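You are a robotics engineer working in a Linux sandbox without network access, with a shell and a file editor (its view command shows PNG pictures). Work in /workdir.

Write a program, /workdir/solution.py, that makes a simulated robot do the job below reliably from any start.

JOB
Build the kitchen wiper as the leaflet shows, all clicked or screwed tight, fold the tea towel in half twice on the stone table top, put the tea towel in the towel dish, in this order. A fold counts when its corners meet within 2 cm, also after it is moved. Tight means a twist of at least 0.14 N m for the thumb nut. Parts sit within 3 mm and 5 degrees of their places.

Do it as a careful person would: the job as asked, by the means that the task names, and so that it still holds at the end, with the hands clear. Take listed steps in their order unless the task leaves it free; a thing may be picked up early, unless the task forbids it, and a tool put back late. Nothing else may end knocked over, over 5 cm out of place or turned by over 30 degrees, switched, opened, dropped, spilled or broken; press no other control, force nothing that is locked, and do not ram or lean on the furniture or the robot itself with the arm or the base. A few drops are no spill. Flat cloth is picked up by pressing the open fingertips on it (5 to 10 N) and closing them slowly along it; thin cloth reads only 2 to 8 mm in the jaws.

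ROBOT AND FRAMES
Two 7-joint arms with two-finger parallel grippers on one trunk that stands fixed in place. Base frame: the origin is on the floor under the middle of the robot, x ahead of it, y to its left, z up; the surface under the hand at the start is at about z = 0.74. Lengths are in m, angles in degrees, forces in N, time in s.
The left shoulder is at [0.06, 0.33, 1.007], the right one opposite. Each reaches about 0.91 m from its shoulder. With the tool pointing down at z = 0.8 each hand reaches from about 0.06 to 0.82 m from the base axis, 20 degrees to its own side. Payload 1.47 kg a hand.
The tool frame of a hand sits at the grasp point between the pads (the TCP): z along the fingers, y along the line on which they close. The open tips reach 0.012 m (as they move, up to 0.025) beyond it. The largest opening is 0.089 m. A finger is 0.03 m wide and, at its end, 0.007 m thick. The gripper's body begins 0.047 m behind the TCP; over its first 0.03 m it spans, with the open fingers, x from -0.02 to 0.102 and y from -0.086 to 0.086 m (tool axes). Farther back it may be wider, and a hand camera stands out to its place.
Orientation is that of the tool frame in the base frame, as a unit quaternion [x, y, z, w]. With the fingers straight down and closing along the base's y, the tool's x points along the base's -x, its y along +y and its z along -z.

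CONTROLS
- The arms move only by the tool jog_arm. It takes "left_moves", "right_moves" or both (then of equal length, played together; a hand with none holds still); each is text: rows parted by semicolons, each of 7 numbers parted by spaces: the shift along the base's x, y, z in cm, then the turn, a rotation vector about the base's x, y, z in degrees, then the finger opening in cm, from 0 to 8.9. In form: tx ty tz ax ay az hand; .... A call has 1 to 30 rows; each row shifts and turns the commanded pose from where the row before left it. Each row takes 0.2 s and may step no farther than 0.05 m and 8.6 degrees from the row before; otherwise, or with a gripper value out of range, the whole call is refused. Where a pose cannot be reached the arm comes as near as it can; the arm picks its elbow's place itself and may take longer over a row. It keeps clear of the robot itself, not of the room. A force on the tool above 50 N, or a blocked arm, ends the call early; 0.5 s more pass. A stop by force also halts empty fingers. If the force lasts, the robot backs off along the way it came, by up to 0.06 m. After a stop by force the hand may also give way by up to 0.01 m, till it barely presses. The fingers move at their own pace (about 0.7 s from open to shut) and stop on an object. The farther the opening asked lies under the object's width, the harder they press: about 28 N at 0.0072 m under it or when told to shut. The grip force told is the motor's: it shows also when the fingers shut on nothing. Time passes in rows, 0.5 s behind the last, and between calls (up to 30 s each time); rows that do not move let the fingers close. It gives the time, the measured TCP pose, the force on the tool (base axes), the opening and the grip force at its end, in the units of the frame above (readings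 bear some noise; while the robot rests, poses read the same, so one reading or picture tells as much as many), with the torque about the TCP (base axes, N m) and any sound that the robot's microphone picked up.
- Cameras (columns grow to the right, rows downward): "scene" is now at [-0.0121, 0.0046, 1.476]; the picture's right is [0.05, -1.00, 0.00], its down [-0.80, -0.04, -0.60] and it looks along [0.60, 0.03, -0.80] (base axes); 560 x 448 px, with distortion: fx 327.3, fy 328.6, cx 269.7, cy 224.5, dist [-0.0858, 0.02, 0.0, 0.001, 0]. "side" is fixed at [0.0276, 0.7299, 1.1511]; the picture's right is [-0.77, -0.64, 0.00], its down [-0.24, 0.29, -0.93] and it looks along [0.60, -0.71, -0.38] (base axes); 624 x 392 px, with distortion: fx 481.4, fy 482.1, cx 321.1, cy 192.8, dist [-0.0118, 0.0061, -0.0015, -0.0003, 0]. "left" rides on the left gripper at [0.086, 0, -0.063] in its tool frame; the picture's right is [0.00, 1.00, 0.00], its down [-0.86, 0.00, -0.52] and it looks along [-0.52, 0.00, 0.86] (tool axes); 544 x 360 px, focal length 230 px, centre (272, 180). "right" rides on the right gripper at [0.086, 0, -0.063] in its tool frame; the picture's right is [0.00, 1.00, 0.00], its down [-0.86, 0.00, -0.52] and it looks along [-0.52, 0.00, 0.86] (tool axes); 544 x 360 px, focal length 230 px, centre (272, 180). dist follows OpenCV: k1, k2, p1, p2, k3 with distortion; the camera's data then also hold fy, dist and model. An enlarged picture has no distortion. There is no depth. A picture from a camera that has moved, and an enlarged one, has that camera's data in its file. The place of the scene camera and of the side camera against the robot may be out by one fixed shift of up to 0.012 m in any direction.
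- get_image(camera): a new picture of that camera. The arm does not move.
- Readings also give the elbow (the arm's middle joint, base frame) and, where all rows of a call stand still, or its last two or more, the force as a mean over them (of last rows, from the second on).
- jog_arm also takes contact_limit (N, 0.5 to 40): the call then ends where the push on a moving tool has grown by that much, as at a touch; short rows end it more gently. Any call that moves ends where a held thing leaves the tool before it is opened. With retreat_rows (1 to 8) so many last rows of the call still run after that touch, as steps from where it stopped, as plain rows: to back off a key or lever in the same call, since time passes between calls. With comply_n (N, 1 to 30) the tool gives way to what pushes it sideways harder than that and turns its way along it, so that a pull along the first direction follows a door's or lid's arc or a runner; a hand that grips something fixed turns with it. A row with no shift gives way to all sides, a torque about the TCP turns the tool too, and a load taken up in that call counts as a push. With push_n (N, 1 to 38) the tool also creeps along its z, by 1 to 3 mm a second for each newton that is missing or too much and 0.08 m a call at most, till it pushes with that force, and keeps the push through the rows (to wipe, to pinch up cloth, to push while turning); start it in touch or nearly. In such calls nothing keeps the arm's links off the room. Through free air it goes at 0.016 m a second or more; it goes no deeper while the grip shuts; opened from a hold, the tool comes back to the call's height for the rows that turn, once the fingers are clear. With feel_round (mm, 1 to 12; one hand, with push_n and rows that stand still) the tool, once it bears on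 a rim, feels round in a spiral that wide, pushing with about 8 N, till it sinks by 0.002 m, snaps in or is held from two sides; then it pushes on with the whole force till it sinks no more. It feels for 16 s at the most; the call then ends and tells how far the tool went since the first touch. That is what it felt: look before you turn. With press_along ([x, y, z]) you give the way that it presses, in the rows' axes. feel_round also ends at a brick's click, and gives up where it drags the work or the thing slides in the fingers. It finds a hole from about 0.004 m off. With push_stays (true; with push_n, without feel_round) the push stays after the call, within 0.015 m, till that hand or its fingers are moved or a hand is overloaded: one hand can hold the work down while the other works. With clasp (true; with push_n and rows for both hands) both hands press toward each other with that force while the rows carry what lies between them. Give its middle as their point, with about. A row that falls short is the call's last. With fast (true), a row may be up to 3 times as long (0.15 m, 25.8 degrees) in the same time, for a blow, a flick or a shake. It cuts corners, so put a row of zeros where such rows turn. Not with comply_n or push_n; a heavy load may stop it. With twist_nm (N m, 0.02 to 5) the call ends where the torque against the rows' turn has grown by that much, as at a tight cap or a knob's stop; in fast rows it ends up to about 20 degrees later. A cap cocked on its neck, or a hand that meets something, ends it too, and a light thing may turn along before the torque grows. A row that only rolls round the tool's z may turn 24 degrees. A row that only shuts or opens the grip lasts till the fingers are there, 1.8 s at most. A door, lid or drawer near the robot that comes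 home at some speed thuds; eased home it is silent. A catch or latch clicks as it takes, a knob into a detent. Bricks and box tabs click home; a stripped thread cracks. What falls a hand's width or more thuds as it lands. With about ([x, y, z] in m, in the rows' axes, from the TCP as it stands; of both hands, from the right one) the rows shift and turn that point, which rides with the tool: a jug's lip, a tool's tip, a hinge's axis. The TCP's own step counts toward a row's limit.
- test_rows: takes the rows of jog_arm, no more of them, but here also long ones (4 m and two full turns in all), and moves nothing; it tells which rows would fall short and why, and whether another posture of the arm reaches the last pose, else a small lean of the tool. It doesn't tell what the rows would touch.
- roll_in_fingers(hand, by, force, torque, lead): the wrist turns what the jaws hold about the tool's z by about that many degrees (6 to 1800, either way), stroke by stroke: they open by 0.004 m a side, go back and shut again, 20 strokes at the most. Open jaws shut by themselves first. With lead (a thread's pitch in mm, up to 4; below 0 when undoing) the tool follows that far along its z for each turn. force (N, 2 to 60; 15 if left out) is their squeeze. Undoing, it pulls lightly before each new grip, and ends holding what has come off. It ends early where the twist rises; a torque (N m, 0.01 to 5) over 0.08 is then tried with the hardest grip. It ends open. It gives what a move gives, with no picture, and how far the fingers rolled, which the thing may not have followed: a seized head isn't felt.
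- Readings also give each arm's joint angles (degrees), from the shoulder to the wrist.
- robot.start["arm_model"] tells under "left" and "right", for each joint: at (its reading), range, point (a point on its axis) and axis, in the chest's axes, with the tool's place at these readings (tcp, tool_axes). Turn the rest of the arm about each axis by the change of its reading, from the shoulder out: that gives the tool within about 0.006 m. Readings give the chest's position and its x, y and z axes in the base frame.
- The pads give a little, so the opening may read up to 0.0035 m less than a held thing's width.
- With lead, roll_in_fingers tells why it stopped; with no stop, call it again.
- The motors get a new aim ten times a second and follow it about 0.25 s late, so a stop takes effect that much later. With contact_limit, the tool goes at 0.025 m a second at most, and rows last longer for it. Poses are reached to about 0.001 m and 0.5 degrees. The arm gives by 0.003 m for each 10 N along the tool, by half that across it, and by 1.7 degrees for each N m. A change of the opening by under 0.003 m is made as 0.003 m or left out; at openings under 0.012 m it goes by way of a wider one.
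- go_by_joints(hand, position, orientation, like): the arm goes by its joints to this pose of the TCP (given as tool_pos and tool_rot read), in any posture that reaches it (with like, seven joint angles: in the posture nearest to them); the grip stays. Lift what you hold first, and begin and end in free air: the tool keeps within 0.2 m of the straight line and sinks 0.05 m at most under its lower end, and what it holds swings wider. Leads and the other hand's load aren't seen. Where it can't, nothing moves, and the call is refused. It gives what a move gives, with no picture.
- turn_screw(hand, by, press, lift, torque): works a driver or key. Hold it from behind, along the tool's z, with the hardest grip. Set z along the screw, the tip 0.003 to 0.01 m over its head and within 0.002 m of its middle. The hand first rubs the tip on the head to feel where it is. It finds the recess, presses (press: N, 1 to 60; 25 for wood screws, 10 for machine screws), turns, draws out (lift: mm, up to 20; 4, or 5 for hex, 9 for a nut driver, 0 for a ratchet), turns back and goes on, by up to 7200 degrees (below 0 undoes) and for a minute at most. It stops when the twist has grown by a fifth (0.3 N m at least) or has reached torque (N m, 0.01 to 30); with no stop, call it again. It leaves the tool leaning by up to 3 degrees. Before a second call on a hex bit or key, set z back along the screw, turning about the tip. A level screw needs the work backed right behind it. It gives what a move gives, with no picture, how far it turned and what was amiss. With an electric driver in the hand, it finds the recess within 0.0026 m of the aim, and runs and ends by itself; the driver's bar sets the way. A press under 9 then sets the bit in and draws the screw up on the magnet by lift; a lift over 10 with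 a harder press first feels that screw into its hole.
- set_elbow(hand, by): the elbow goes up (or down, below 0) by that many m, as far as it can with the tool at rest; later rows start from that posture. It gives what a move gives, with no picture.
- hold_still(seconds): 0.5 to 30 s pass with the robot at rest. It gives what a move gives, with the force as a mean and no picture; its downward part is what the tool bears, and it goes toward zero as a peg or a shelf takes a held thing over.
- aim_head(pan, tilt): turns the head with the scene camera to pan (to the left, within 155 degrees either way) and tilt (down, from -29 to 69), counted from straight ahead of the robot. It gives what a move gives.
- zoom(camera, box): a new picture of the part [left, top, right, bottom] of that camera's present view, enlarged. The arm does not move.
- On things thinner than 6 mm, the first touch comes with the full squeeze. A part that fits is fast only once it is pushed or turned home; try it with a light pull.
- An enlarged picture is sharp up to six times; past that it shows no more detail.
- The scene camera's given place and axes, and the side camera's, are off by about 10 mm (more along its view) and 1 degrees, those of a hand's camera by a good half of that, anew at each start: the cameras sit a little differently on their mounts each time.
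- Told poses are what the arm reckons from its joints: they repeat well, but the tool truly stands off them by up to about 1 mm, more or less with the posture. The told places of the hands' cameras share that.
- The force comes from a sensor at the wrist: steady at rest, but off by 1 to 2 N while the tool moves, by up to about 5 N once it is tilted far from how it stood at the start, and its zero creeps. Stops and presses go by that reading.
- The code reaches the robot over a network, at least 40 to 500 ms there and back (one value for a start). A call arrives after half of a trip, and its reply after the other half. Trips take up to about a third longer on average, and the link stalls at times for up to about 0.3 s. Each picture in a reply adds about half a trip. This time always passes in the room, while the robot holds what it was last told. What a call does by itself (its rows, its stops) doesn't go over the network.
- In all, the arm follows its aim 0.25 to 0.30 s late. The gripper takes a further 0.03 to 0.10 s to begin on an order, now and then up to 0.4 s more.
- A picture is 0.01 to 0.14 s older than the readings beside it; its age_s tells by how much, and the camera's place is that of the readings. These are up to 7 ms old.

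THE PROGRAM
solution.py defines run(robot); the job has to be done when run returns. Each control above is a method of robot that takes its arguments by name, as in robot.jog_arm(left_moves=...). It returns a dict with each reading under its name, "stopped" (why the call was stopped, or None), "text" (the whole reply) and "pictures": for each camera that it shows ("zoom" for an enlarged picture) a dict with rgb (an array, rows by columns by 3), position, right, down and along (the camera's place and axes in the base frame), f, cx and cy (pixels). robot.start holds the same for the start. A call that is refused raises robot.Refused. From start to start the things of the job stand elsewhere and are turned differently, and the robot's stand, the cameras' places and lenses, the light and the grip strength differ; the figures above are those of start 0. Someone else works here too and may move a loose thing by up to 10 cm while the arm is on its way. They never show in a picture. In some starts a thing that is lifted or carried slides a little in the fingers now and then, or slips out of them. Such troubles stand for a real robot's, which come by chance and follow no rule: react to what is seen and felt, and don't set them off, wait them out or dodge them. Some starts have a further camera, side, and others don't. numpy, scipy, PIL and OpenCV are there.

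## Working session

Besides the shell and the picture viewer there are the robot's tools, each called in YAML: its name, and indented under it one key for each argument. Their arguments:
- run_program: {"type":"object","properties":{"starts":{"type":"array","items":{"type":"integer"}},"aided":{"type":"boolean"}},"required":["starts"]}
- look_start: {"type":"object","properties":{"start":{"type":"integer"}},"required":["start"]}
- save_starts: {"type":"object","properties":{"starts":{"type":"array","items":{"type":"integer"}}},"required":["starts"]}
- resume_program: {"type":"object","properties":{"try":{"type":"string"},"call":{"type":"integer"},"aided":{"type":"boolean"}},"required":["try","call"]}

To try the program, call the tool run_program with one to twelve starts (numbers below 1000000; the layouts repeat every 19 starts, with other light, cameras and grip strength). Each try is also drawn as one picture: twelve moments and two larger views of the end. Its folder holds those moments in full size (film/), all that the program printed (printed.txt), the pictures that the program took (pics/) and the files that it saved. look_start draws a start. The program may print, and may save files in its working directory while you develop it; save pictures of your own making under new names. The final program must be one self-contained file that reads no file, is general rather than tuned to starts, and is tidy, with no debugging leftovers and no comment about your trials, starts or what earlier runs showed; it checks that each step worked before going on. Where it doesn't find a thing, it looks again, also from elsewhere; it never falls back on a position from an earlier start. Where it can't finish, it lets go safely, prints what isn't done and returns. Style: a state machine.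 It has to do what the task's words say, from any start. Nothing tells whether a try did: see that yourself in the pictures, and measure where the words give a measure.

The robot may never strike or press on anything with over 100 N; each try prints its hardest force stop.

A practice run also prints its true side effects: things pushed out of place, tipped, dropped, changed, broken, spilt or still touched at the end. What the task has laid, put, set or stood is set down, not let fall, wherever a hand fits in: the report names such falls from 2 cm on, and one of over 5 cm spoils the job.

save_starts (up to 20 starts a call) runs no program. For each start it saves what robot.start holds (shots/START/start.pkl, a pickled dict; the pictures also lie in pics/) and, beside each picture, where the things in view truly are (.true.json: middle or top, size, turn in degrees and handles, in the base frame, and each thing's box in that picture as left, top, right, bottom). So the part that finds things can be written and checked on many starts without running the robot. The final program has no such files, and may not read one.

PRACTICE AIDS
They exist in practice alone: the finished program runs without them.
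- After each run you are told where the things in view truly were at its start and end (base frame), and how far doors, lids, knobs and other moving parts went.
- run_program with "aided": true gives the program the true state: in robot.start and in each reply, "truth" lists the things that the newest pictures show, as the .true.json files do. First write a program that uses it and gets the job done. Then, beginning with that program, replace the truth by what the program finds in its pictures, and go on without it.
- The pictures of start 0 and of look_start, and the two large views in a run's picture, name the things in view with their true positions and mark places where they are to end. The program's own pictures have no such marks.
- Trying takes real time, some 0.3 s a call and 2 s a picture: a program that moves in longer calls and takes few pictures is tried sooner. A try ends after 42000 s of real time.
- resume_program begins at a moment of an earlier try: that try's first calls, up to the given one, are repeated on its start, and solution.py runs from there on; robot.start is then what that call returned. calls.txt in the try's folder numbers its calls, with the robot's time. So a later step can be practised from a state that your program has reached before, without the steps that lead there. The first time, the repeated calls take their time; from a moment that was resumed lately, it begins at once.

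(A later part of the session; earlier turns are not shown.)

```bash
cd /workdir/dev; cat p71_towel.py
```

```text
# ---------------------------------------------------------------- handling cloth

NO_LEAN = np.zeros(3)
ARM_GAP = 0.135
PINCH_OPENING, PINCH_FORCE = 0.035, 8
DRAG, LANDING, UNROLL = 0.045, 0.007, 0.042


def fingertips(opening):
    """The corners of the fingers' ends, in the tool frame."""
    half = opening / 2 / MM + 7
    return block((-15, 15), (-half, half), (tip_length(opening) / MM,))


def tip_of(tool, opening=0.0):
    """The middle of the fingertips, at the height of their lowest edge."""
    tips = tool.world(fingertips(opening))
    return at_height(tips.mean(axis=0), tips[:, 2].min())


def tip_frame(tip, yaw, lean=NO_LEAN, opening=0.0):
    tool = tool_frame(np.zeros(3), yaw, lean)
    return tool.shifted(tip - tip_of(tool, opening))


def reaching(arm, tip, yaw, lean=NO_LEAN):
    """The pose with shut fingertips at a point, leant outwards as far as the arm needs it; else None."""
    for extra in range(0, 50, 3):
        pose = tip_frame(tip, yaw, lean + lean_towards(arm.azimuth(tip), extra))
        if can_take(arm, pose):
            return pose
        if arm.spare_reach(pose) == -1:
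            break
    return None


def arms_gap(stage):
    """The distance between the two arms' middle lines when they have these poses."""
    balls = [arm.balls(pose) for arm, pose in stage.items()]
    return spatial.distance.cdist(*balls).min() if len(balls) == 2 else np.inf


@dataclass
class Pinch:
    """Where and how a hand gathers a ridge of cloth; the ridge runs along `yaw`."""

    arm: Arm
    tip: np.ndarray
    yaw: float
    pitch: float
    opening: float

    @property
    def pose(self):
        return tip_frame(self.tip, self.yaw, lean_towards(self.yaw, self.pitch), self.opening)

    @property
    def cost(self):
        return abs(self.pitch) / 10 + abs(self.arm.roll(self.pose) - 180) / 90


@dataclass
class Hold:
    """One hand or two on an edge or a crease of the towel.

    A stage of its way is (x, y, z, line, span, tilt): the middle between the fingertips, the bearing
    from the first hand to the second, their distance, and the fingers' lean to the left of that line.
    """

    pinches: list
    line: float
    span: float
    drop: float
    crosswise: bool = False

    @property
    def arms(self):
        return [pinch.arm for pinch in self.pinches]

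    @property
    def start(self):
        tips = [pinch.tip for pinch in self.pinches]
        return np.array([*np.mean(tips, axis=0) + 0.03 * UP, self.line, min(distance(tips[0], tips[-1]), self.span), 0.0])

    def poses(self, stage):
        """The hands' poses at a stage, or None if one of them is out of reach."""
        line, span, tilt = stage[3:]
        splay = np.clip((0.16 - span) / 0.003, 0, 20) * (len(self.pinches) - 1)
        poses = {}
        for pinch, side in zip(self.pinches, (-1, 1)):
            yaw = line + 90 * self.crosswise + 180 * round((pinch.yaw - self.line - 90 * self.crosswise) / 180)
            poses[pinch.arm] = reaching(pinch.arm, stage[:3] + side * span / 2 * heading(line), yaw,
                                        lean_towards(line + 90, tilt) + lean_towards(line, -side * splay))
        return poses if all(poses.values()) else None

    def way(self, *stages):
        """The poses at short steps through the stages."""
        yield self.poses(stages[0])
        for start, end in zip(stages, stages[1:]):
            count = math.ceil(max(np.linalg.norm((end - start)[:3]) / 0.06, *abs(end - start)[[3, 5]] / 15, 1))
            yield from map(self.poses, np.linspace(start, end, count + 1)[1:])


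@dataclass
class Lay:
    """A way to lay hanging cloth down: the hands move along `course` and finish at `end`."""

    hold: Hold
    end: np.ndarray
    course: float
    line: float
    tilt: float = 0.0
    unrolls: bool = False

    def stages(self, span):
        """From hanging free to landed; a last step back lays the flap beyond the fingers out ahead."""
        hold, ahead = self.hold, heading(self.course)
        hanging = self.end - (hold.drop + DRAG) * ahead + (hold.drop + 0.015) * UP
        steps = [(hanging, 0), ((hanging + self.end) / 2, 0)]
        steps += [(self.end + 0.01 * (ahead + UP), 0), (self.end - 0.003 * UP, 0)] if self.unrolls else [(self.end, self.tilt)]
        return [np.array([*middle, self.line, span, tilt * np.sign(wrap(self.line - self.course))]) for middle, tilt in steps]

    def lands_upright(self):
        poses = self.hold.poses(self.stages(self.hold.span)[-1])
        return all(pose.tilt < 0.5 and can_take(arm, pose.shifted(UNROLL * heading(self.course)))
                   for arm, pose in poses.items())

    @property
    def lift(self):
        start = self.hold.start
        hanging = self.stages(start[4])[0]
        risen = start + 0.2 * (hanging - start)
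        risen[2] = min(hanging[2], start[2] + 0.15)
        return [start, risen, hanging]

    def footprint(self, width):
        """Points on the place where the cloth will lie."""
        along, across = np.meshgrid(np.linspace(-self.hold.drop, 0.03 + UNROLL * self.unrolls, 16),
                                    np.linspace(-width / 2, width / 2, 16))
        return Frame.level(self.end, self.course).world(np.c_[along.ravel(), across.ravel(), 0 * along.ravel()])


class ClothHands:
    """Pinches, slides, hangs and lays down cloth."""

    def __init__(self, hands):
        self.hands, self.bench, self.body = hands, hands.bench, hands.body
        self.cloth = None
        self.obstacles = None

    def is_free(self, stage, opening=0.0):
        """Whether the hands keep clear of each other and of the things on the table."""
        return bool(stage) and arms_gap(stage) > ARM_GAP and all(
            hand_gaps(pose, opening, self.obstacles).min() > 0.008 for pose in stage.values())

    def is_passable(self, way):
        before = None
        for stage in way:
            if not self.is_free(stage) or (before and any(
                    abs(arm.roll(stage[arm]) - arm.roll(before[arm])) > 90 for arm in stage)):
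                return False
            before = stage
        return True

    def pinches(self, arm, tip, ridge, pitches=(0, 7, -7, 14, -14), opening=PINCH_OPENING):
        """The ways in which a hand can pinch at a place, with its camera to either side."""
        found = []
        for turn, sign in ((0, 1), (180, -1)):
            ways = (Pinch(arm, at_height(tip, CLOTH_Z), ridge + turn, sign * pitch, opening) for pitch in pitches)
            found += itertools.islice((way for way in ways if can_take(arm, way.pose.raised(HOVER))
                                       and self.is_free({arm: way.pose}, opening)), 1)
        return sorted(found, key=lambda pinch: pinch.cost)

    def pairs(self, tips, ridges):
        """The ways in which the two hands can pinch at two places, best first."""
        pairs = [pair for arms in (self.body.arms, self.body.arms[::-1])
                 for pair in itertools.product(*map(self.pinches, arms, tips, ridges))
                 if arms_gap({pair[0].arm: self.aside(*pair), pair[1].arm: pair[1].pose}) > ARM_GAP]
        return sorted(pairs, key=lambda pair: sum(pinch.cost - 10 * pinch.tip[1] * pinch.arm.shoulder[1] for pinch in pair))

    @staticmethod
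    def aside(pinch, other):
        """The pose in which a hand that has pinched leaves room for the other one."""
        tilt = np.clip((0.24 - distance(pinch.tip, other.tip)) / 0.003, 0, 30)
        lean = lean_towards(pinch.yaw, pinch.pitch) + lean_towards(bearing(other.tip - pinch.tip), tilt)
        return reaching(pinch.arm, pinch.tip + 0.008 * UP, pinch.yaw, lean) or pinch.pose.raised(0.008)

    def hover(self, arm, pose, opening, alone):
        """Bring a hand over the towel, and make sure that the towel still lies as it was seen."""
        self.hands.go(arm, pose.raised(HOVER), opening, alone)
        place = at_height(tip_of(pose, opening), CLOTH_Z)
        plan = Plan(self.hands.eyes[arm].look([place], 0.09), place - 0.08, place + 0.08, CLOTH_Z, 2 * MM,
                    self.bench.blinds + self.bench.dish.solids)
        cloth = self.cloth
        points, green = plan.points(plan.seen), plan.mask("green")[plan.seen]
        inside = cloth.plan.sample(ndimage.binary_erosion(cloth.green, iterations=4), points)
        outside = ~cloth.plan.sample(ndimage.binary_dilation(cloth.mask, iterations=6), points)
        mismatch = np.mean((inside & ~green) | (outside & green))
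        log("  hover", round(mismatch, 3))
        if mismatch > 0.12:
            raise Lost("the towel has been moved")

    def touch_down(self, arm, pose, force):
        if arm.lower(pose.raised(-0.005), force) > 0.017:
            raise Lost("the fingers met something on their way to the towel")

    def pinch(self, pinch, force=PINCH_FORCE):
        """Press both fingertips evenly on the cloth and shut them along it."""
        arm = pinch.arm
        arm.reach(pinch.pose.raised(0.015))
        arm.stay(2)
        idle_force, idle_torque = arm.force, arm.torque
        self.touch_down(arm, pinch.pose, 3)
        arm.push(force)
        for _ in range(4):
            tip, load = tip_of(arm.aim, pinch.opening), arm.force - idle_force
            torque = arm.torque - idle_torque - np.cross(tip - arm.aim.pos, load)
            uneven = torque @ heading(pinch.yaw) / max(load[2], 1) / (pinch.opening / 2 + 0.0035)
            log("  uneven", round(uneven, 2), (tip - pinch.tip) * 1000)
            if abs(uneven) < 0.45:
                break
            turn = turn_by(0.7 * np.clip(uneven, -1, 1) * heading(pinch.yaw))
            arm.move(Frame(tip + turn @ (arm.aim.pos - tip), turn @ arm.aim.axes), push_n=force)
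            arm.stay(2, push_n=force)
        arm.shut_slowly(force)
        arm.back_off(0.006)
        self.check_grip([arm], "did not pinch up the towel")

    def take(self, hold):
        """Make the pinches of a hold, one hand after the other."""
        first, *others = hold.pinches
        self.hover(first.arm, first.pose, first.opening, alone=True)
        self.pinch(first)
        for second in others:
            first.arm.move(self.aside(first, second), step=0.01)
            self.hands.go(second.arm, second.pose.raised(HOVER), second.opening, alone=False)
            self.pinch(second)

    @staticmethod
    def check_grip(arms, failure="lost the towel"):
        for arm in arms:
            if not arm.holds_something:
                raise Lost(f"the {arm.side} hand {failure}")

    def follow(self, hold, stages, step):
        way = [stage for stage in hold.way(*stages) if stage]
        stopped = self.body.move_together(way, step)["stopped"]
        self.check_grip(hold.arms)
        if stopped or not all([arm.has_arrived() for arm in hold.arms]):
            raise Setback("the towel did not get where it was carried")

    def stretch(self, hold, stage):
        """Draw the hands apart until the cloth between them is taut; returns their distance."""
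        near, taut = stage.copy(), stage.copy()
        near[4], taut[4] = max(stage[4], hold.span - 0.01), hold.span + 0.008
        self.follow(hold, [near], 0.01)
        self.body.move_together([hold.poses(taut) or hold.poses(near)], 0.001, contact_limit=1.5)
        self.check_grip(hold.arms)
        span = distance(*(tip_of(arm.pose) for arm in hold.arms))
        log("  span", round(span, 4), round(hold.span, 4))
        return span

    def hang_and_lay(self, lay):
        hold = lay.hold
        self.follow(hold, lay.lift, 0.025)
        span = self.stretch(hold, lay.lift[-1]) if len(hold.pinches) == 2 else 0.0
        shot(self.body, "hang")
        self.follow(hold, lay.stages(span), 0.012)
        shot(self.body, "laid")

    def unroll(self, lay):
        """Undo the pinches: press on the cloth, and open the fingers while they draw it on."""
        arms = lay.hold.arms
        for arm in arms:
            arm.lower(arm.aim.raised(-0.008), 2)
        self.body.play({arm: [arm.aim] * 2 for arm in arms}, push_n=5)
        shares = np.linspace(0, 1, 9)[1:]
        openings = list(np.interp(shares, (0.125, 1), (0.013, PINCH_OPENING + 0.006)))
        moves = {f"{arm.side}_moves": arm.rows([arm.aim.shifted(share * UNROLL * heading(lay.course)) for share in shares], openings)
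                 for arm in arms}
        self.body.call("jog_arm", push_n=5, **moves)
        for arm in arms:
            arm.aim, arm.opening = arm.pose, openings[-1]
        shot(self.body, "unrolled")
        for arm in arms:
            arm.back_off(0.04)

    def release(self, arms):
        """Open the fingers a little and draw them off the cloth along their length."""
        for arm in arms:
            arm.opening = arm.width + 0.012
        self.body.play({arm: [arm.aim] for arm in arms})
        for back, up in ((0.035, 0.0), (0.0, 0.03)):
            self.body.move_together([{arm: arm.aim.shifted(up * UP - back * arm.aim.axes[:, 2]) for arm in arms}], 0.01)

    def presses(self, arm, start, end):
        """The poses with which shut fingers can slide cloth from one place to another, best first."""
        found = []
        for roll, tilt in itertools.product((180, 120, 240), (0, 15, 30)):
            yaw, lean = arm.azimuth(start) + roll, lean_towards(arm.azimuth(start), tilt)
            poses = [tip_frame(at_height(point, CLOTH_Z), yaw, lean) for point in (start, end)]
            if all(can_take(arm, pose.raised(HOVER)) and self.is_free({arm: pose}) for pose in poses):
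                found.append((tilt + abs(roll - 180) / 10, arm, *poses))
        return found

    def slide(self, *strokes):
        """Slide places on the towel over the table, each from a start to an end, a hand for each."""
        ways = [way for arms in (self.body.arms, self.body.arms[::-1])
                for way in itertools.product(*(self.presses(arm, *stroke) for arm, stroke in zip(arms, strokes)))
                if arms_gap({arm: pose for _, arm, pose, _ in way}) > ARM_GAP + 0.02]
        if not ways:
            return False
        way = min(ways, key=lambda way: sum(cost + 50 * distance(pose.pos, arm.shoulder) for cost, arm, pose, _ in way))
        for index, (_, arm, start, _) in enumerate(way):
            self.hover(arm, start, 0.0, alone=index == 0)
        for _, arm, start, _ in way:
            arm.reach(start.raised(0.015))
            self.touch_down(arm, start, 2)
        self.body.play({arm: [arm.aim] * 2 for _, arm, _, _ in way}, push_n=4)
        self.body.move_together([{arm: arm.aim.shifted(end.pos - start.pos) for _, arm, start, end in way}],
                                0.004 if len(way) == 2 else 0.01, push_n=4)
        for _, arm, _, _ in way:
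            arm.back_off(0.04)
        return True
```

```bash
cd /workdir/dev; cat p72_fold.py
```

```text
# ---------------------------------------------------------------- folding the tea towel

CORNER_INSET, FLAP = 0.02, 0.03
RIDGE_OPENING, RIDGE_PITCH, TUFT = 0.05, 12, 0.028


class Folder:
    """Knows how the towel is spread, folded and put away."""

    def __init__(self, hands):
        self.hands, self.bench, self.body = hands, hands.bench, hands.body
        self.fingers = ClothHands(hands)
        self.arm = hands.body.right
        self.place = None
        self.folds, self.crease = 0, None
        self.smoothings = 0

    @property
    def cloth(self):
        return self.fingers.cloth

    def views_of(self, place):
        """Pictures of a place from two sides, each taken from as near as the right hand gets."""
        lookouts = []
        for offset in (-0.12, 0.06):
            over = at_height(place, 1.06) + offset * heading(90)
            beyond = max(0.0, distance(over, self.arm.shoulder) - 0.6)
            azimuth = self.arm.azimuth(over)
            lean = lean_towards(azimuth, min(30.0, beyond / 0.006))
            lookouts.append(tool_frame(over - beyond * heading(azimuth), max(90.0, azimuth + 50), lean))
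        return self.hands.tour(self.arm, lookouts)

    def cloth_in(self, views, place, blinds, z=CLOTH_Z):
        """The towel, if the views show all of it."""
        low, high = np.maximum(place[:2] - 0.4, (self.bench.front - 0.1, -1)), place[:2] + 0.4
        plan = functools.reduce(Plan.take_in, [Plan(view, low, high, z, MM, blinds) for view in views])
        patches = blobs(towel_mask(plan) & plan.seen, 0.005 / MM ** 2)
        return Cloth(plan, max(patches, key=np.sum)) if patches else None

    def look(self):
        """Find the towel where it was left, or else anywhere on the table."""
        bench = self.bench
        middle = bench.front + 0.2
        places = [bench.towel.mean(axis=0) if self.place is None else self.place,
                  *(np.array([middle, y, TABLE_Z]) for y in (0.0, -0.35, 0.2))]
        for place in places:
            for _ in range(2):
                cloth = self.cloth_in(self.views_of(place), place, bench.blinds + bench.dish.solids)
                if cloth and distance(cloth.middle, place) < 0.12:
                    self.fingers.cloth, self.place = cloth, cloth.middle
                    self.fingers.obstacles = bench.obstacles(towel=False)
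                    seen(self.body, cloth)
                    return
                if cloth is None:
                    break
                place = cloth.middle
        raise Lost("the tea towel was not found")

    def find_dish(self):
        self.bench.dish = find_dish(self.views_of(self.bench.dish.middle), self.bench.blinds)

    def best_lay(self, holds, width, cost, courses, overhang=0.0, **style):
        """The cheapest way to lay the towel on a free place that one of the holds can go."""
        bench = self.bench
        things = spatial.cKDTree(thinned(bench.obstacles(sheet=False, towel=False))[:, :2])
        ends = np.stack(np.meshgrid(bench.front + np.arange(0.03, 0.5, 0.015), np.arange(-0.3, 0.3, 0.03),
                                    TABLE_Z + LANDING), axis=-1).reshape(-1, 3)
        lays = []
        for hold, turn in itertools.product(holds, range(-180, 180, 15)):
            for course in courses(hold):
                options = [Lay(hold, end, course + turn, hold.line + turn, **style) for end in ends]
                prints = options[0].footprint(width) + (ends - ends[0])[:, None]
                ahead, across, _ = np.moveaxis(bench.leaflet.foot.local(prints), -1, 0)
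                free = ((prints[..., 0] > bench.front - overhang) & (prints[..., 1] < bench.left_end)
                        & ((ahead < -0.035) | (abs(across) > LEAFLET_WIDTH / 2 + 0.035))).all(axis=1)
                costs = cost(prints, course + turn) + abs(turn) / 180 + sum(pinch.cost for pinch in hold.pinches) / 3
                lays += [(costs[index], options[index], prints[index]) for index in np.flatnonzero(free)]
        tries = collections.Counter()
        for _, lay, footprint in sorted(lays, key=lambda option: option[0]):
            family = (id(lay.hold), lay.course, lay.line)
            if tries[family] > 25 or things.query(footprint[:, :2])[0].min() < 0.035:
                continue
            stages = lay.stages(lay.hold.span)
            if (self.fingers.is_passable(lay.hold.way(stages[-1])) and (lay.lands_upright() or not lay.unrolls)
                    and all(self.fingers.is_passable(lay.hold.way(*part)) for part in (stages, lay.lift))):
                log("  lay", lay.end, round(lay.course), round(lay.line), "tried", tries.total())
                self.place = footprint.mean(axis=0)
                return lay
            tries[family] += 1
            if sum(tries.values()) > 800:
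                break
        return None

    def middle_cost(self, prints, best_course, course):
        """How far each footprint is from where both hands reach it well, and from the best course."""
        middles = prints.mean(axis=1)
        farthest = np.maximum(prints[..., 0].max(axis=1) - 0.68, 0)
        nearest = np.maximum(max(0.33, self.bench.front + 0.03) - prints[..., 0].min(axis=1), 0)
        return np.hypot(middles[:, 0] - 0.52, middles[:, 1]) / 0.15 + farthest / 0.06 + nearest / 0.04 + abs(wrap(course - best_course)) / 30

    def spread(self, edge):
        """Hang the towel from the ends of an edge and lay it down flat; returns whether the hands can."""
        tips, ridges = [], []
        for corner in edge.ends:
            along, inwards = (corner.short, corner.long) if edge.is_short else (corner.long, corner.short)
            tips.append(corner.pos + CORNER_INSET * along + FLAP * inwards)
            ridges.append(bearing(along))
        span = min(edge.seen_length, edge.length) - 2 * CORNER_INSET
        holds = [Hold(list(pair), bearing(tips[1] - tips[0]), span, edge.depth - FLAP - PINCH_OPENING / 2)
                 for pair in self.fingers.pairs(tips, ridges)[:2]]
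        lay = self.best_lay(holds, edge.length, lambda prints, course: self.middle_cost(prints, 0, course),
                            lambda hold: [hold.line - 90], overhang=0.05, unrolls=True)
        if lay:
            self.fingers.take(lay.hold)
            self.fingers.hang_and_lay(lay)
            self.fingers.unroll(lay)
        return bool(lay)

    def draw_nearer(self, edge):
        """Slide an edge by its leading corner to where both hands reach it."""
        shift = at_height((min(edge.middle[0], 0.64, self.bench.front + 0.3), 0.0), CLOTH_Z) - edge.middle
        corner = max(edge.ends, key=lambda corner: corner.pos @ shift)
        start = corner.pos + CORNER_INSET * (corner.short + corner.long)
        slack = (edge.length - np.linalg.norm(edge.chord)) * unit(corner.pos - edge.middle)
        for share in (1, 0.7, 0.4):
            if self.fingers.slide((start, start + share * (shift + slack / 2))):
                self.place = self.place + share * shift / 2
                return True
        return False

    def shake_out(self):
        """Lift the towel by one corner, or by its farthest point, and lay it down anew."""
        cloth = self.cloth
        farthest = cloth.outline[np.argmax(np.linalg.norm(cloth.outline - cloth.middle, axis=1))]
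        points = [corner.pos + 0.024 * (corner.short + corner.long) for corner in cloth.corners]
        for point in points + [farthest + 0.03 * unit(cloth.middle - farthest), cloth.middle]:
            ridge = bearing(point - cloth.middle)
            holds = [Hold([pinch], ridge + 90, 0.0, 0.4, crosswise=True)
                     for arm in self.body.arms for pinch in self.fingers.pinches(arm, point, ridge)]
            lay = self.best_lay(holds, 0.18, lambda prints, course: self.middle_cost(prints, course, course),
                                lambda hold: [hold.line - 90])
            if lay:
                self.fingers.take(lay.hold)
                self.fingers.hang_and_lay(lay)
                return self.fingers.release(lay.hold.arms)
        raise Setback("no hand can get at the tea towel")

    def slack_lines(self):
        """The edges and diagonals of the spread towel that fall short of their length, worst first."""
        corners, diagonal = self.cloth.corners, math.hypot(TOWEL_WIDTH, TOWEL_LENGTH)
        lines = [(edge.ends, edge.length, 0.003 if edge.is_short else 0.005) for edge in self.cloth.edges]
        lines += [(corners[first::2], diagonal, 0.009) for first in (0, 1)]
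        slacks = [((length - distance(ends[0].pos, ends[1].pos)) / allowed, ends, length) for ends, length, allowed in lines]
        log("  slack", [round(1000 * (length - distance(ends[0].pos, ends[1].pos)), 1) for ends, length, _ in lines])
        return [line[1:] for line in sorted(slacks, key=lambda line: -line[0]) if line[0] > 1 + self.smoothings / 3]

    def smooth(self, ends, length):
        """Slide two corners apart until the cloth between them is taut; returns whether the hands can."""
        strokes = []
        for corner, other in (ends, ends[::-1]):
            start = corner.pos + CORNER_INSET * (corner.short + corner.long)
            pull = (length - distance(corner.pos, other.pos)) / 2 + 0.003
            strokes.append((start, start + pull * unit(corner.pos - other.pos)))
        return self.fingers.slide(*strokes)

    def fold_lengthwise(self):
        """Lift the towel by its long middle line and lay it down doubled; returns whether the hands can."""
        edges = [edge for edge in self.cloth.edges if edge.is_short]
        tips = [edge.middle + 0.024 * left_of(unit(edge.chord)) for edge in edges]
        holds = [Hold(list(pair), bearing(tips[1] - tips[0]), TOWEL_LENGTH - 0.048, (TOWEL_WIDTH - PINCH_OPENING) / 2)
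                 for pair in self.fingers.pairs(tips, [bearing(edge.chord) + 90 for edge in edges])]
        lay = self.best_lay(holds, TOWEL_LENGTH, lambda prints, course: self.middle_cost(prints, 180, course),
                            lambda hold: [hold.line - 90, hold.line + 90], tilt=45)
        if lay:
            self.fingers.take(lay.hold)
            self.fingers.hang_and_lay(lay)
            self.fingers.release(lay.hold.arms)
            self.folds, self.crease = 1, lay.course
        return bool(lay)

    def size(self):
        """The folded towel's length along its crease and its depth from it."""
        box = self.cloth.box(self.crease)
        sides = np.linalg.norm(np.roll(box, -1, axis=0) - box, axis=1)
        log("  size", sides * 1000)
        return sides[::2].mean(), sides[1::2].mean()

    def grip_ridge(self, pinch):
        """Put the open fingers round a standing ridge, just off the table, and shut them."""
        arm = pinch.arm
        arm.reach(pinch.pose.raised(0.03), opening=pinch.opening)
        self.fingers.touch_down(arm, pinch.pose, 1)
        arm.move(arm.pose.raised(0.004))
        arm.stay(opening=0.0)
        self.fingers.check_grip([arm], "missed the ridge of the towel")

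    def fold_crosswise(self):
        """Gather a ridge across the doubled towel, lift it by that ridge and lay it down."""
        fingers = self.fingers
        _, _, first, second = self.cloth.box(self.crease)
        middle, inwards = (first + second) / 2, left_of(unit(first - second))
        crease = self.cloth.border(middle - 0.06 * inwards, -inwards)
        pinches = fingers.pinches(self.arm, crease + 0.021 * inwards, bearing(inwards), (RIDGE_PITCH,), RIDGE_OPENING)
        holds = [Hold([replace(pinch, tip=(crease + middle) / 2, pitch=0.0)], pinch.yaw, 0.0, TOWEL_LENGTH / 2 - TUFT)
                 for pinch in pinches]
        lay = self.best_lay(holds, TOWEL_WIDTH / 2, lambda prints, course: self.middle_cost(prints, course, course),
                            lambda hold: [hold.line - 90, hold.line + 90])
        if not lay:
            return False
        pinch = pinches[[hold is lay.hold for hold in holds].index(True)]
        fingers.hover(self.arm, pinch.pose, pinch.opening, alone=True)
        fingers.pinch(pinch, 10)
        self.arm.stay(opening=RIDGE_OPENING)
        self.arm.move(self.arm.aim.raised(0.03))
        shot(self.body, "ridge")
        self.grip_ridge(lay.hold.pinches[0])
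        shot(self.body, "gripped")
        fingers.hang_and_lay(lay)
        fingers.release([self.arm])
        self.folds, self.crease = 2, lay.course
        return True
```

```bash
cd /workdir/dev; cat p0_head.py p1_motion.py
```

```text
"""Build the kitchen wiper, fold the tea towel twice and put it in the towel dish."""
import collections
import enum
import functools
import itertools
import math
import re
from dataclasses import dataclass, field, replace

import cv2
import numpy as np
from scipy import ndimage, optimize, spatial
from scipy.spatial.transform import Rotation

TABLE_Z = 0.74
MM = 0.001
UP = np.array([0.0, 0.0, 1.0])


class Setback(Exception):
    """A step did not work; the state machine may look again and repeat it."""


class Lost(Setback):
    """A part is not where it should be."""


def unit(vector):
    vector = np.asarray(vector, float)
    return vector / max(np.linalg.norm(vector), 1e-12)


def distance(a, b):
    """Distance of two points as seen from above."""
    return math.hypot(a[0] - b[0], a[1] - b[1])


def wrap(angle, period=360.0):
    return (angle + period / 2) % period - period / 2


def heading(angle):
    return np.array([math.cos(math.radians(angle)), math.sin(math.radians(angle)), 0.0])


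def bearing(vector):
    return math.degrees(math.atan2(vector[1], vector[0]))


def at_height(point, z):
    return np.array([point[0], point[1], z])


def turn_z(angle):
    return Rotation.from_euler("z", angle, degrees=True).as_matrix()


def turn_by(rotation_vector):
    return Rotation.from_rotvec(rotation_vector, degrees=True).as_matrix()


def rotation_vector(matrix):
    return Rotation.from_matrix(matrix).as_rotvec(degrees=True)


@dataclass(frozen=True)
class Frame:
    """Place and axes of a thing, a tool or a camera."""

    pos: np.ndarray
    axes: np.ndarray = field(default_factory=lambda: np.eye(3))

    @classmethod
    def level(cls, pos, yaw=0.0):
        return cls(np.array(pos, float), turn_z(yaw))

    @property
    def yaw(self):
        return bearing(self.axes[:, 0])

    @property
    def tilt(self):
        return math.degrees(math.acos(min(1.0, abs(self.axes[2, 2]))))

    def world(self, points):
        return np.asarray(points, float) @ self.axes.T + self.pos

    def local(self, points):
        return (np.asarray(points, float) - self.pos) @ self.axes

    def inverse(self):
        return Frame(-self.pos @ self.axes, self.axes.T)

    def shifted(self, shift):
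        return Frame(self.pos + shift, self.axes)

    def raised(self, height):
        return self.shifted(height * UP)

    def __matmul__(self, other):
        return Frame(self.world(other.pos), self.axes @ other.axes)


# ---------------------------------------------------------------- arms

FINGERS_DOWN = np.diag([-1.0, 1.0, -1.0])
WIDE_OPEN = 0.089
CAMERA_IN_TOOL = np.array([0.086, 0.0, -0.063])
ROW_SHIFT, ROW_TURN, MAX_ROWS = 0.045, 8.0, 30
ROLL_MARGIN = 28.0
UPPER_ARM, FOREARM, WRIST, HAND = 0.297, 0.351, 0.076, 0.247
GIVE, STRETCH = 0.00047, 0.00012  # m for each N of a push: along the fingers, and outwards


def tool_frame(pos, yaw, lean=(0.0, 0.0, 0.0)):
    """Fingers down, the hand camera looking along `yaw`, then leant by a rotation vector."""
    return Frame(np.array(pos, float), turn_by(lean) @ turn_z(yaw) @ FINGERS_DOWN)


def yaw_and_lean(tool):
    fingers = tool.axes[:, 2]
    lean = unit(np.cross(-UP, fingers)) * math.degrees(math.acos(np.clip(-fingers[2], -1, 1)))
    return bearing(-(turn_by(-lean) @ tool.axes)[:, 0]), lean


def lean_towards(direction, angle):
    """The lean that points the fingers this far out of the vertical, along a bearing."""
    return angle * heading(direction - 90.0)


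def tip_length(opening):
    """How far the fingertips reach beyond the tool's grasp point."""
    return np.interp(opening, [0.0, 0.016, 0.03, 0.048, 0.07, 0.089],
                     [0.0247, 0.025, 0.0246, 0.023, 0.0186, 0.0122])


class Arm:
    """One arm with its gripper. It keeps track of the pose that it was last told."""

    def __init__(self, body, side):
        self.body, self.side = body, side
        self.model = {key: np.array(value, float)
                      for key, value in body.robot.start["arm_model"][side].items()}
        self.chest = Frame(np.array(body.readings["chest position"], float),
                           np.array(body.readings["chest axes"], float).T)
        self.shoulder = self.chest.world(self.model["point"][0])
        self.aim = self.pose
        self.opening = min(self.width, WIDE_OPEN)

    def reading(self, name):
        return self.body.readings[f"{self.side}_{name}"]

    @property
    def pose(self):
        return Frame(np.array(self.reading("tool_pos"), float),
                     Rotation.from_quat(self.reading("tool_rot")).as_matrix())

    @property
    def width(self):
        return self.reading("grip_width")

    @property
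    def holds_something(self):
        return self.reading("finger_force") > 2 and self.width > self.opening + MM

    @property
    def force(self):
        return np.array(self.reading("contact_force"), float)

    @property
    def torque(self):
        return np.array(self.reading("torque"), float)

    @property
    def is_contorted(self):
        """Whether the joints have drifted away from the plain posture with the elbow up."""
        _, _, upper_arm, _, forearm, wrist, _ = self.reading("joint angles")
        return max(abs(upper_arm), abs(forearm)) > 50 or wrist < 5

    def azimuth(self, point):
        return bearing(np.asarray(point) - self.shoulder)

    def roll(self, tool):
        """The hand's yaw against the arm's direction; the wrist cannot turn through 0."""
        return (yaw_and_lean(tool)[0] - self.azimuth(tool.world([0, 0, -0.25]))) % 360.0

    def spare_reach(self, tool):
        """How much farther the arm could stretch at this pose; below 0 it cannot take it."""
        if not ROLL_MARGIN <= self.roll(tool) <= 360.0 - ROLL_MARGIN:
            return -1.0
        fingers = tool.axes[:, 2]
        to_wrist = tool.pos - HAND * fingers - self.shoulder
        along = to_wrist @ fingers
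        across = np.linalg.norm(to_wrist - along * fingers) - WRIST
        return UPPER_ARM + FOREARM - math.hypot(along, across)

    def balls(self, tool):
        """Middles of balls that together cover the forearm and the hand, with the elbow up."""
        fingers = tool.axes[:, 2]
        flange = tool.pos - HAND * fingers
        wrist = flange - WRIST * unit(np.cross(np.cross(fingers, flange - self.shoulder), fingers))
        line, length = unit(wrist - self.shoulder), np.linalg.norm(wrist - self.shoulder)
        along = (UPPER_ARM ** 2 - FOREARM ** 2 + length ** 2) / (2 * length)
        elbow = self.shoulder + along * line + math.sqrt(max(UPPER_ARM ** 2 - along ** 2, 0)) * unit(UP - line[2] * line)
        return np.vstack([np.linspace(elbow, wrist, 7), np.linspace(flange, tool.pos - 0.08 * fingers, 4),
                          tool.world([[0.06, 0, -0.09], [0, 0.008, -0.07], [0, -0.008, -0.07]])])

    def poses_between(self, start, goal, step, least=1):
        (yaw, lean), (goal_yaw, goal_lean) = yaw_and_lean(start), yaw_and_lean(goal)
        turn = wrap(goal_yaw - yaw)
        turn += 360.0 * round((self.roll(goal) - self.roll(start) - turn) / 360.0)
        angle = math.hypot(turn, np.linalg.norm(goal_lean - lean)) * (1 + start.tilt / 200)
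        count = max(least, math.ceil(np.linalg.norm(goal.pos - start.pos) / step),
                    math.ceil(angle / ROW_TURN))
        return [tool_frame(start.pos + t * (goal.pos - start.pos), yaw + t * turn,
                           lean + t * (goal_lean - lean))
                for t in np.arange(1, count + 1) / count]

    def path(self, goals, step=ROW_SHIFT):
        """Poses, a row apart, through the goals; each goal is held for a row."""
        poses = [self.aim]
        for goal in goals:
            poses += self.poses_between(poses[-1], goal, step) + [goal]
        return poses[1:-1]

    def rows(self, poses, openings=None):
        text = []
        for before, after, opening in zip([self.aim] + poses, poses, openings or itertools.repeat(self.opening)):
            numbers = [*100 * (after.pos - before.pos),
                       *rotation_vector(after.axes @ before.axes.T), 100 * opening]
            text.append(" ".join(f"{number:.4f}" for number in numbers))
        return "; ".join(text)

    def move(self, *goals, step=ROW_SHIFT, opening=None, **options):
        if opening is not None:
            self.opening = min(opening, WIDE_OPEN)
        return self.body.play({self: self.path(goals, step)}, **options)

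    def stay(self, rows=1, opening=None, **options):
        if opening is not None:
            self.opening = min(opening, WIDE_OPEN)
        return self.body.play({self: [self.aim] * rows}, **options)

    def has_arrived(self):
        """After a move through free air: whether the hand is where it was sent."""
        pose = self.pose
        arrived = np.linalg.norm(pose.pos - self.aim.pos) < 0.006
        share = 0.3 if arrived else 1.0
        self.aim = Frame(self.aim.pos + share * (pose.pos - self.aim.pos),
                         turn_by(share * rotation_vector(pose.axes @ self.aim.axes.T)) @ self.aim.axes)
        return arrived

    def reach(self, *goals, **options):
        """Move through free air, and insist on arriving."""
        if self.move(*goals, **options)["stopped"] or not self.has_arrived():
            raise Setback(f"the {self.side} hand did not get where it was sent")

    def lower(self, goal, limit, step=0.005):
        """Go towards the goal until a touch; returns the height that is left."""
        self.move(goal, step=step, contact_limit=limit)
        return self.pose.pos[2] - goal.pos[2]

    def come_down_to(self, goal):
        """Descend to the goal and make up for what the joints' friction keeps it off."""
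        self.reach(goal, step=0.006)
        pose = self.pose
        self.move(Frame(2 * goal.pos - at_height(pose.pos, goal.pos[2]), goal.axes @ pose.axes.T @ goal.axes))

    def drawn_in(self, force):
        """The shift that makes up for how the arm stretches outwards when it pushes down."""
        return -STRETCH * force * heading(self.azimuth(self.aim.pos))

    def push(self, force, before=0.0, rows=3, **options):
        """Raise the push along the fingers to this force."""
        poses = [self.aim.shifted(self.drawn_in(force - before) * row / rows) for row in range(1, rows + 1)]
        return self.body.play({self: poses}, push_n=force, **options)

    def shut_slowly(self, force, step=0.004):
        """Shut the fingers bit by bit while they push with this force."""
        openings = [*np.arange(self.opening - step, 0.012, -step), 0.0, 0.0]
        moves = self.rows([self.aim] * len(openings), openings)
        self.body.call("jog_arm", push_n=force, **{f"{self.side}_moves": moves})
        self.aim, self.opening = self.pose, 0.0

    def spin(self, angle, rate=23.0, **options):
        """Roll about the fingers, clockwise as seen from above, by `rate` degrees a row."""
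        turns = np.linspace(0, angle, math.ceil(abs(angle) / rate) + 1)[1:] if angle else [0.0]
        return self.body.play({self: [self.aim @ Frame.level([0, 0, 0], turn) for turn in turns]}, **options)

    def back_off(self, height):
        """Rise from a push, which leaves the commanded pose an unknown way under the tool."""
        goal = self.pose.raised(height)
        self.move(self.aim.raised(height))
        self.aim = self.pose
        if goal.pos[2] - self.pose.pos[2] > 3 * MM:
            self.move(goal)

    def take_posture(self, goal):
        """Go to the goal by the joints, into the posture with the elbow up."""
        sign = self.model["axis"][0][2]
        roll = self.roll(goal) - 180.0
        like = [sign * self.azimuth(goal.pos), 0.0, 0.0, 120.0, 0.0, 60.0, -sign * roll]
        self.body.call("go_by_joints", hand=self.side, position=goal.pos.tolist(), like=like,
                       orientation=Rotation.from_matrix(goal.axes).as_quat().tolist())
        self.aim = goal if np.linalg.norm(self.pose.pos - goal.pos) < 3 * MM else self.pose


class Body:
    """The robot's controls and its latest readings."""

    def __init__(self, robot):
        self.robot = robot
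        self.readings = dict(robot.start)
        self.sounds = []
        self.left, self.right = Arm(self, "left"), Arm(self, "right")
        self.arms = (self.left, self.right)

    def other(self, arm):
        return self.right if arm is self.left else self.left

    def call(self, control, **arguments):
        try:
            reply = getattr(self.robot, control)(**arguments)
        except self.robot.Refused as refusal:
            raise Setback(f"{control} was refused: {refusal}") from refusal
        self.readings.update(reply)
        self.sounds += re.findall("heard: (.*)", reply["text"])
        return reply

    def move_together(self, stages, step=ROW_SHIFT, **options):
        """Move the arms in step through stages; each stage gives a pose for each of them."""
        paths = {arm: [arm.aim] for arm in stages[0]}
        for stage in stages:
            count = max(len(arm.poses_between(paths[arm][-1], goal, step)) for arm, goal in stage.items())
            for arm, goal in stage.items():
                paths[arm] += arm.poses_between(paths[arm][-1], goal, step, count)
        return self.play({arm: poses[1:] for arm, poses in paths.items()}, **options)

    def play(self, paths, **options):
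        """Play a list of poses for one arm or for both, until its end or a stop."""
        length = max(map(len, paths.values()))
        paths = {arm: poses + poses[-1:] * (length - len(poses)) for arm, poses in paths.items()}
        for first in range(0, length, MAX_ROWS):
            parts = {arm: poses[first:first + MAX_ROWS] for arm, poses in paths.items()}
            moves = {f"{arm.side}_moves": arm.rows(poses) for arm, poses in parts.items()}
            reply = self.call("jog_arm", **moves, **options)
            for arm, poses in parts.items():
                arm.aim = arm.pose if reply["stopped"] or "push_n" in options else poses[-1]
            if reply["stopped"]:
                break
        return reply
```

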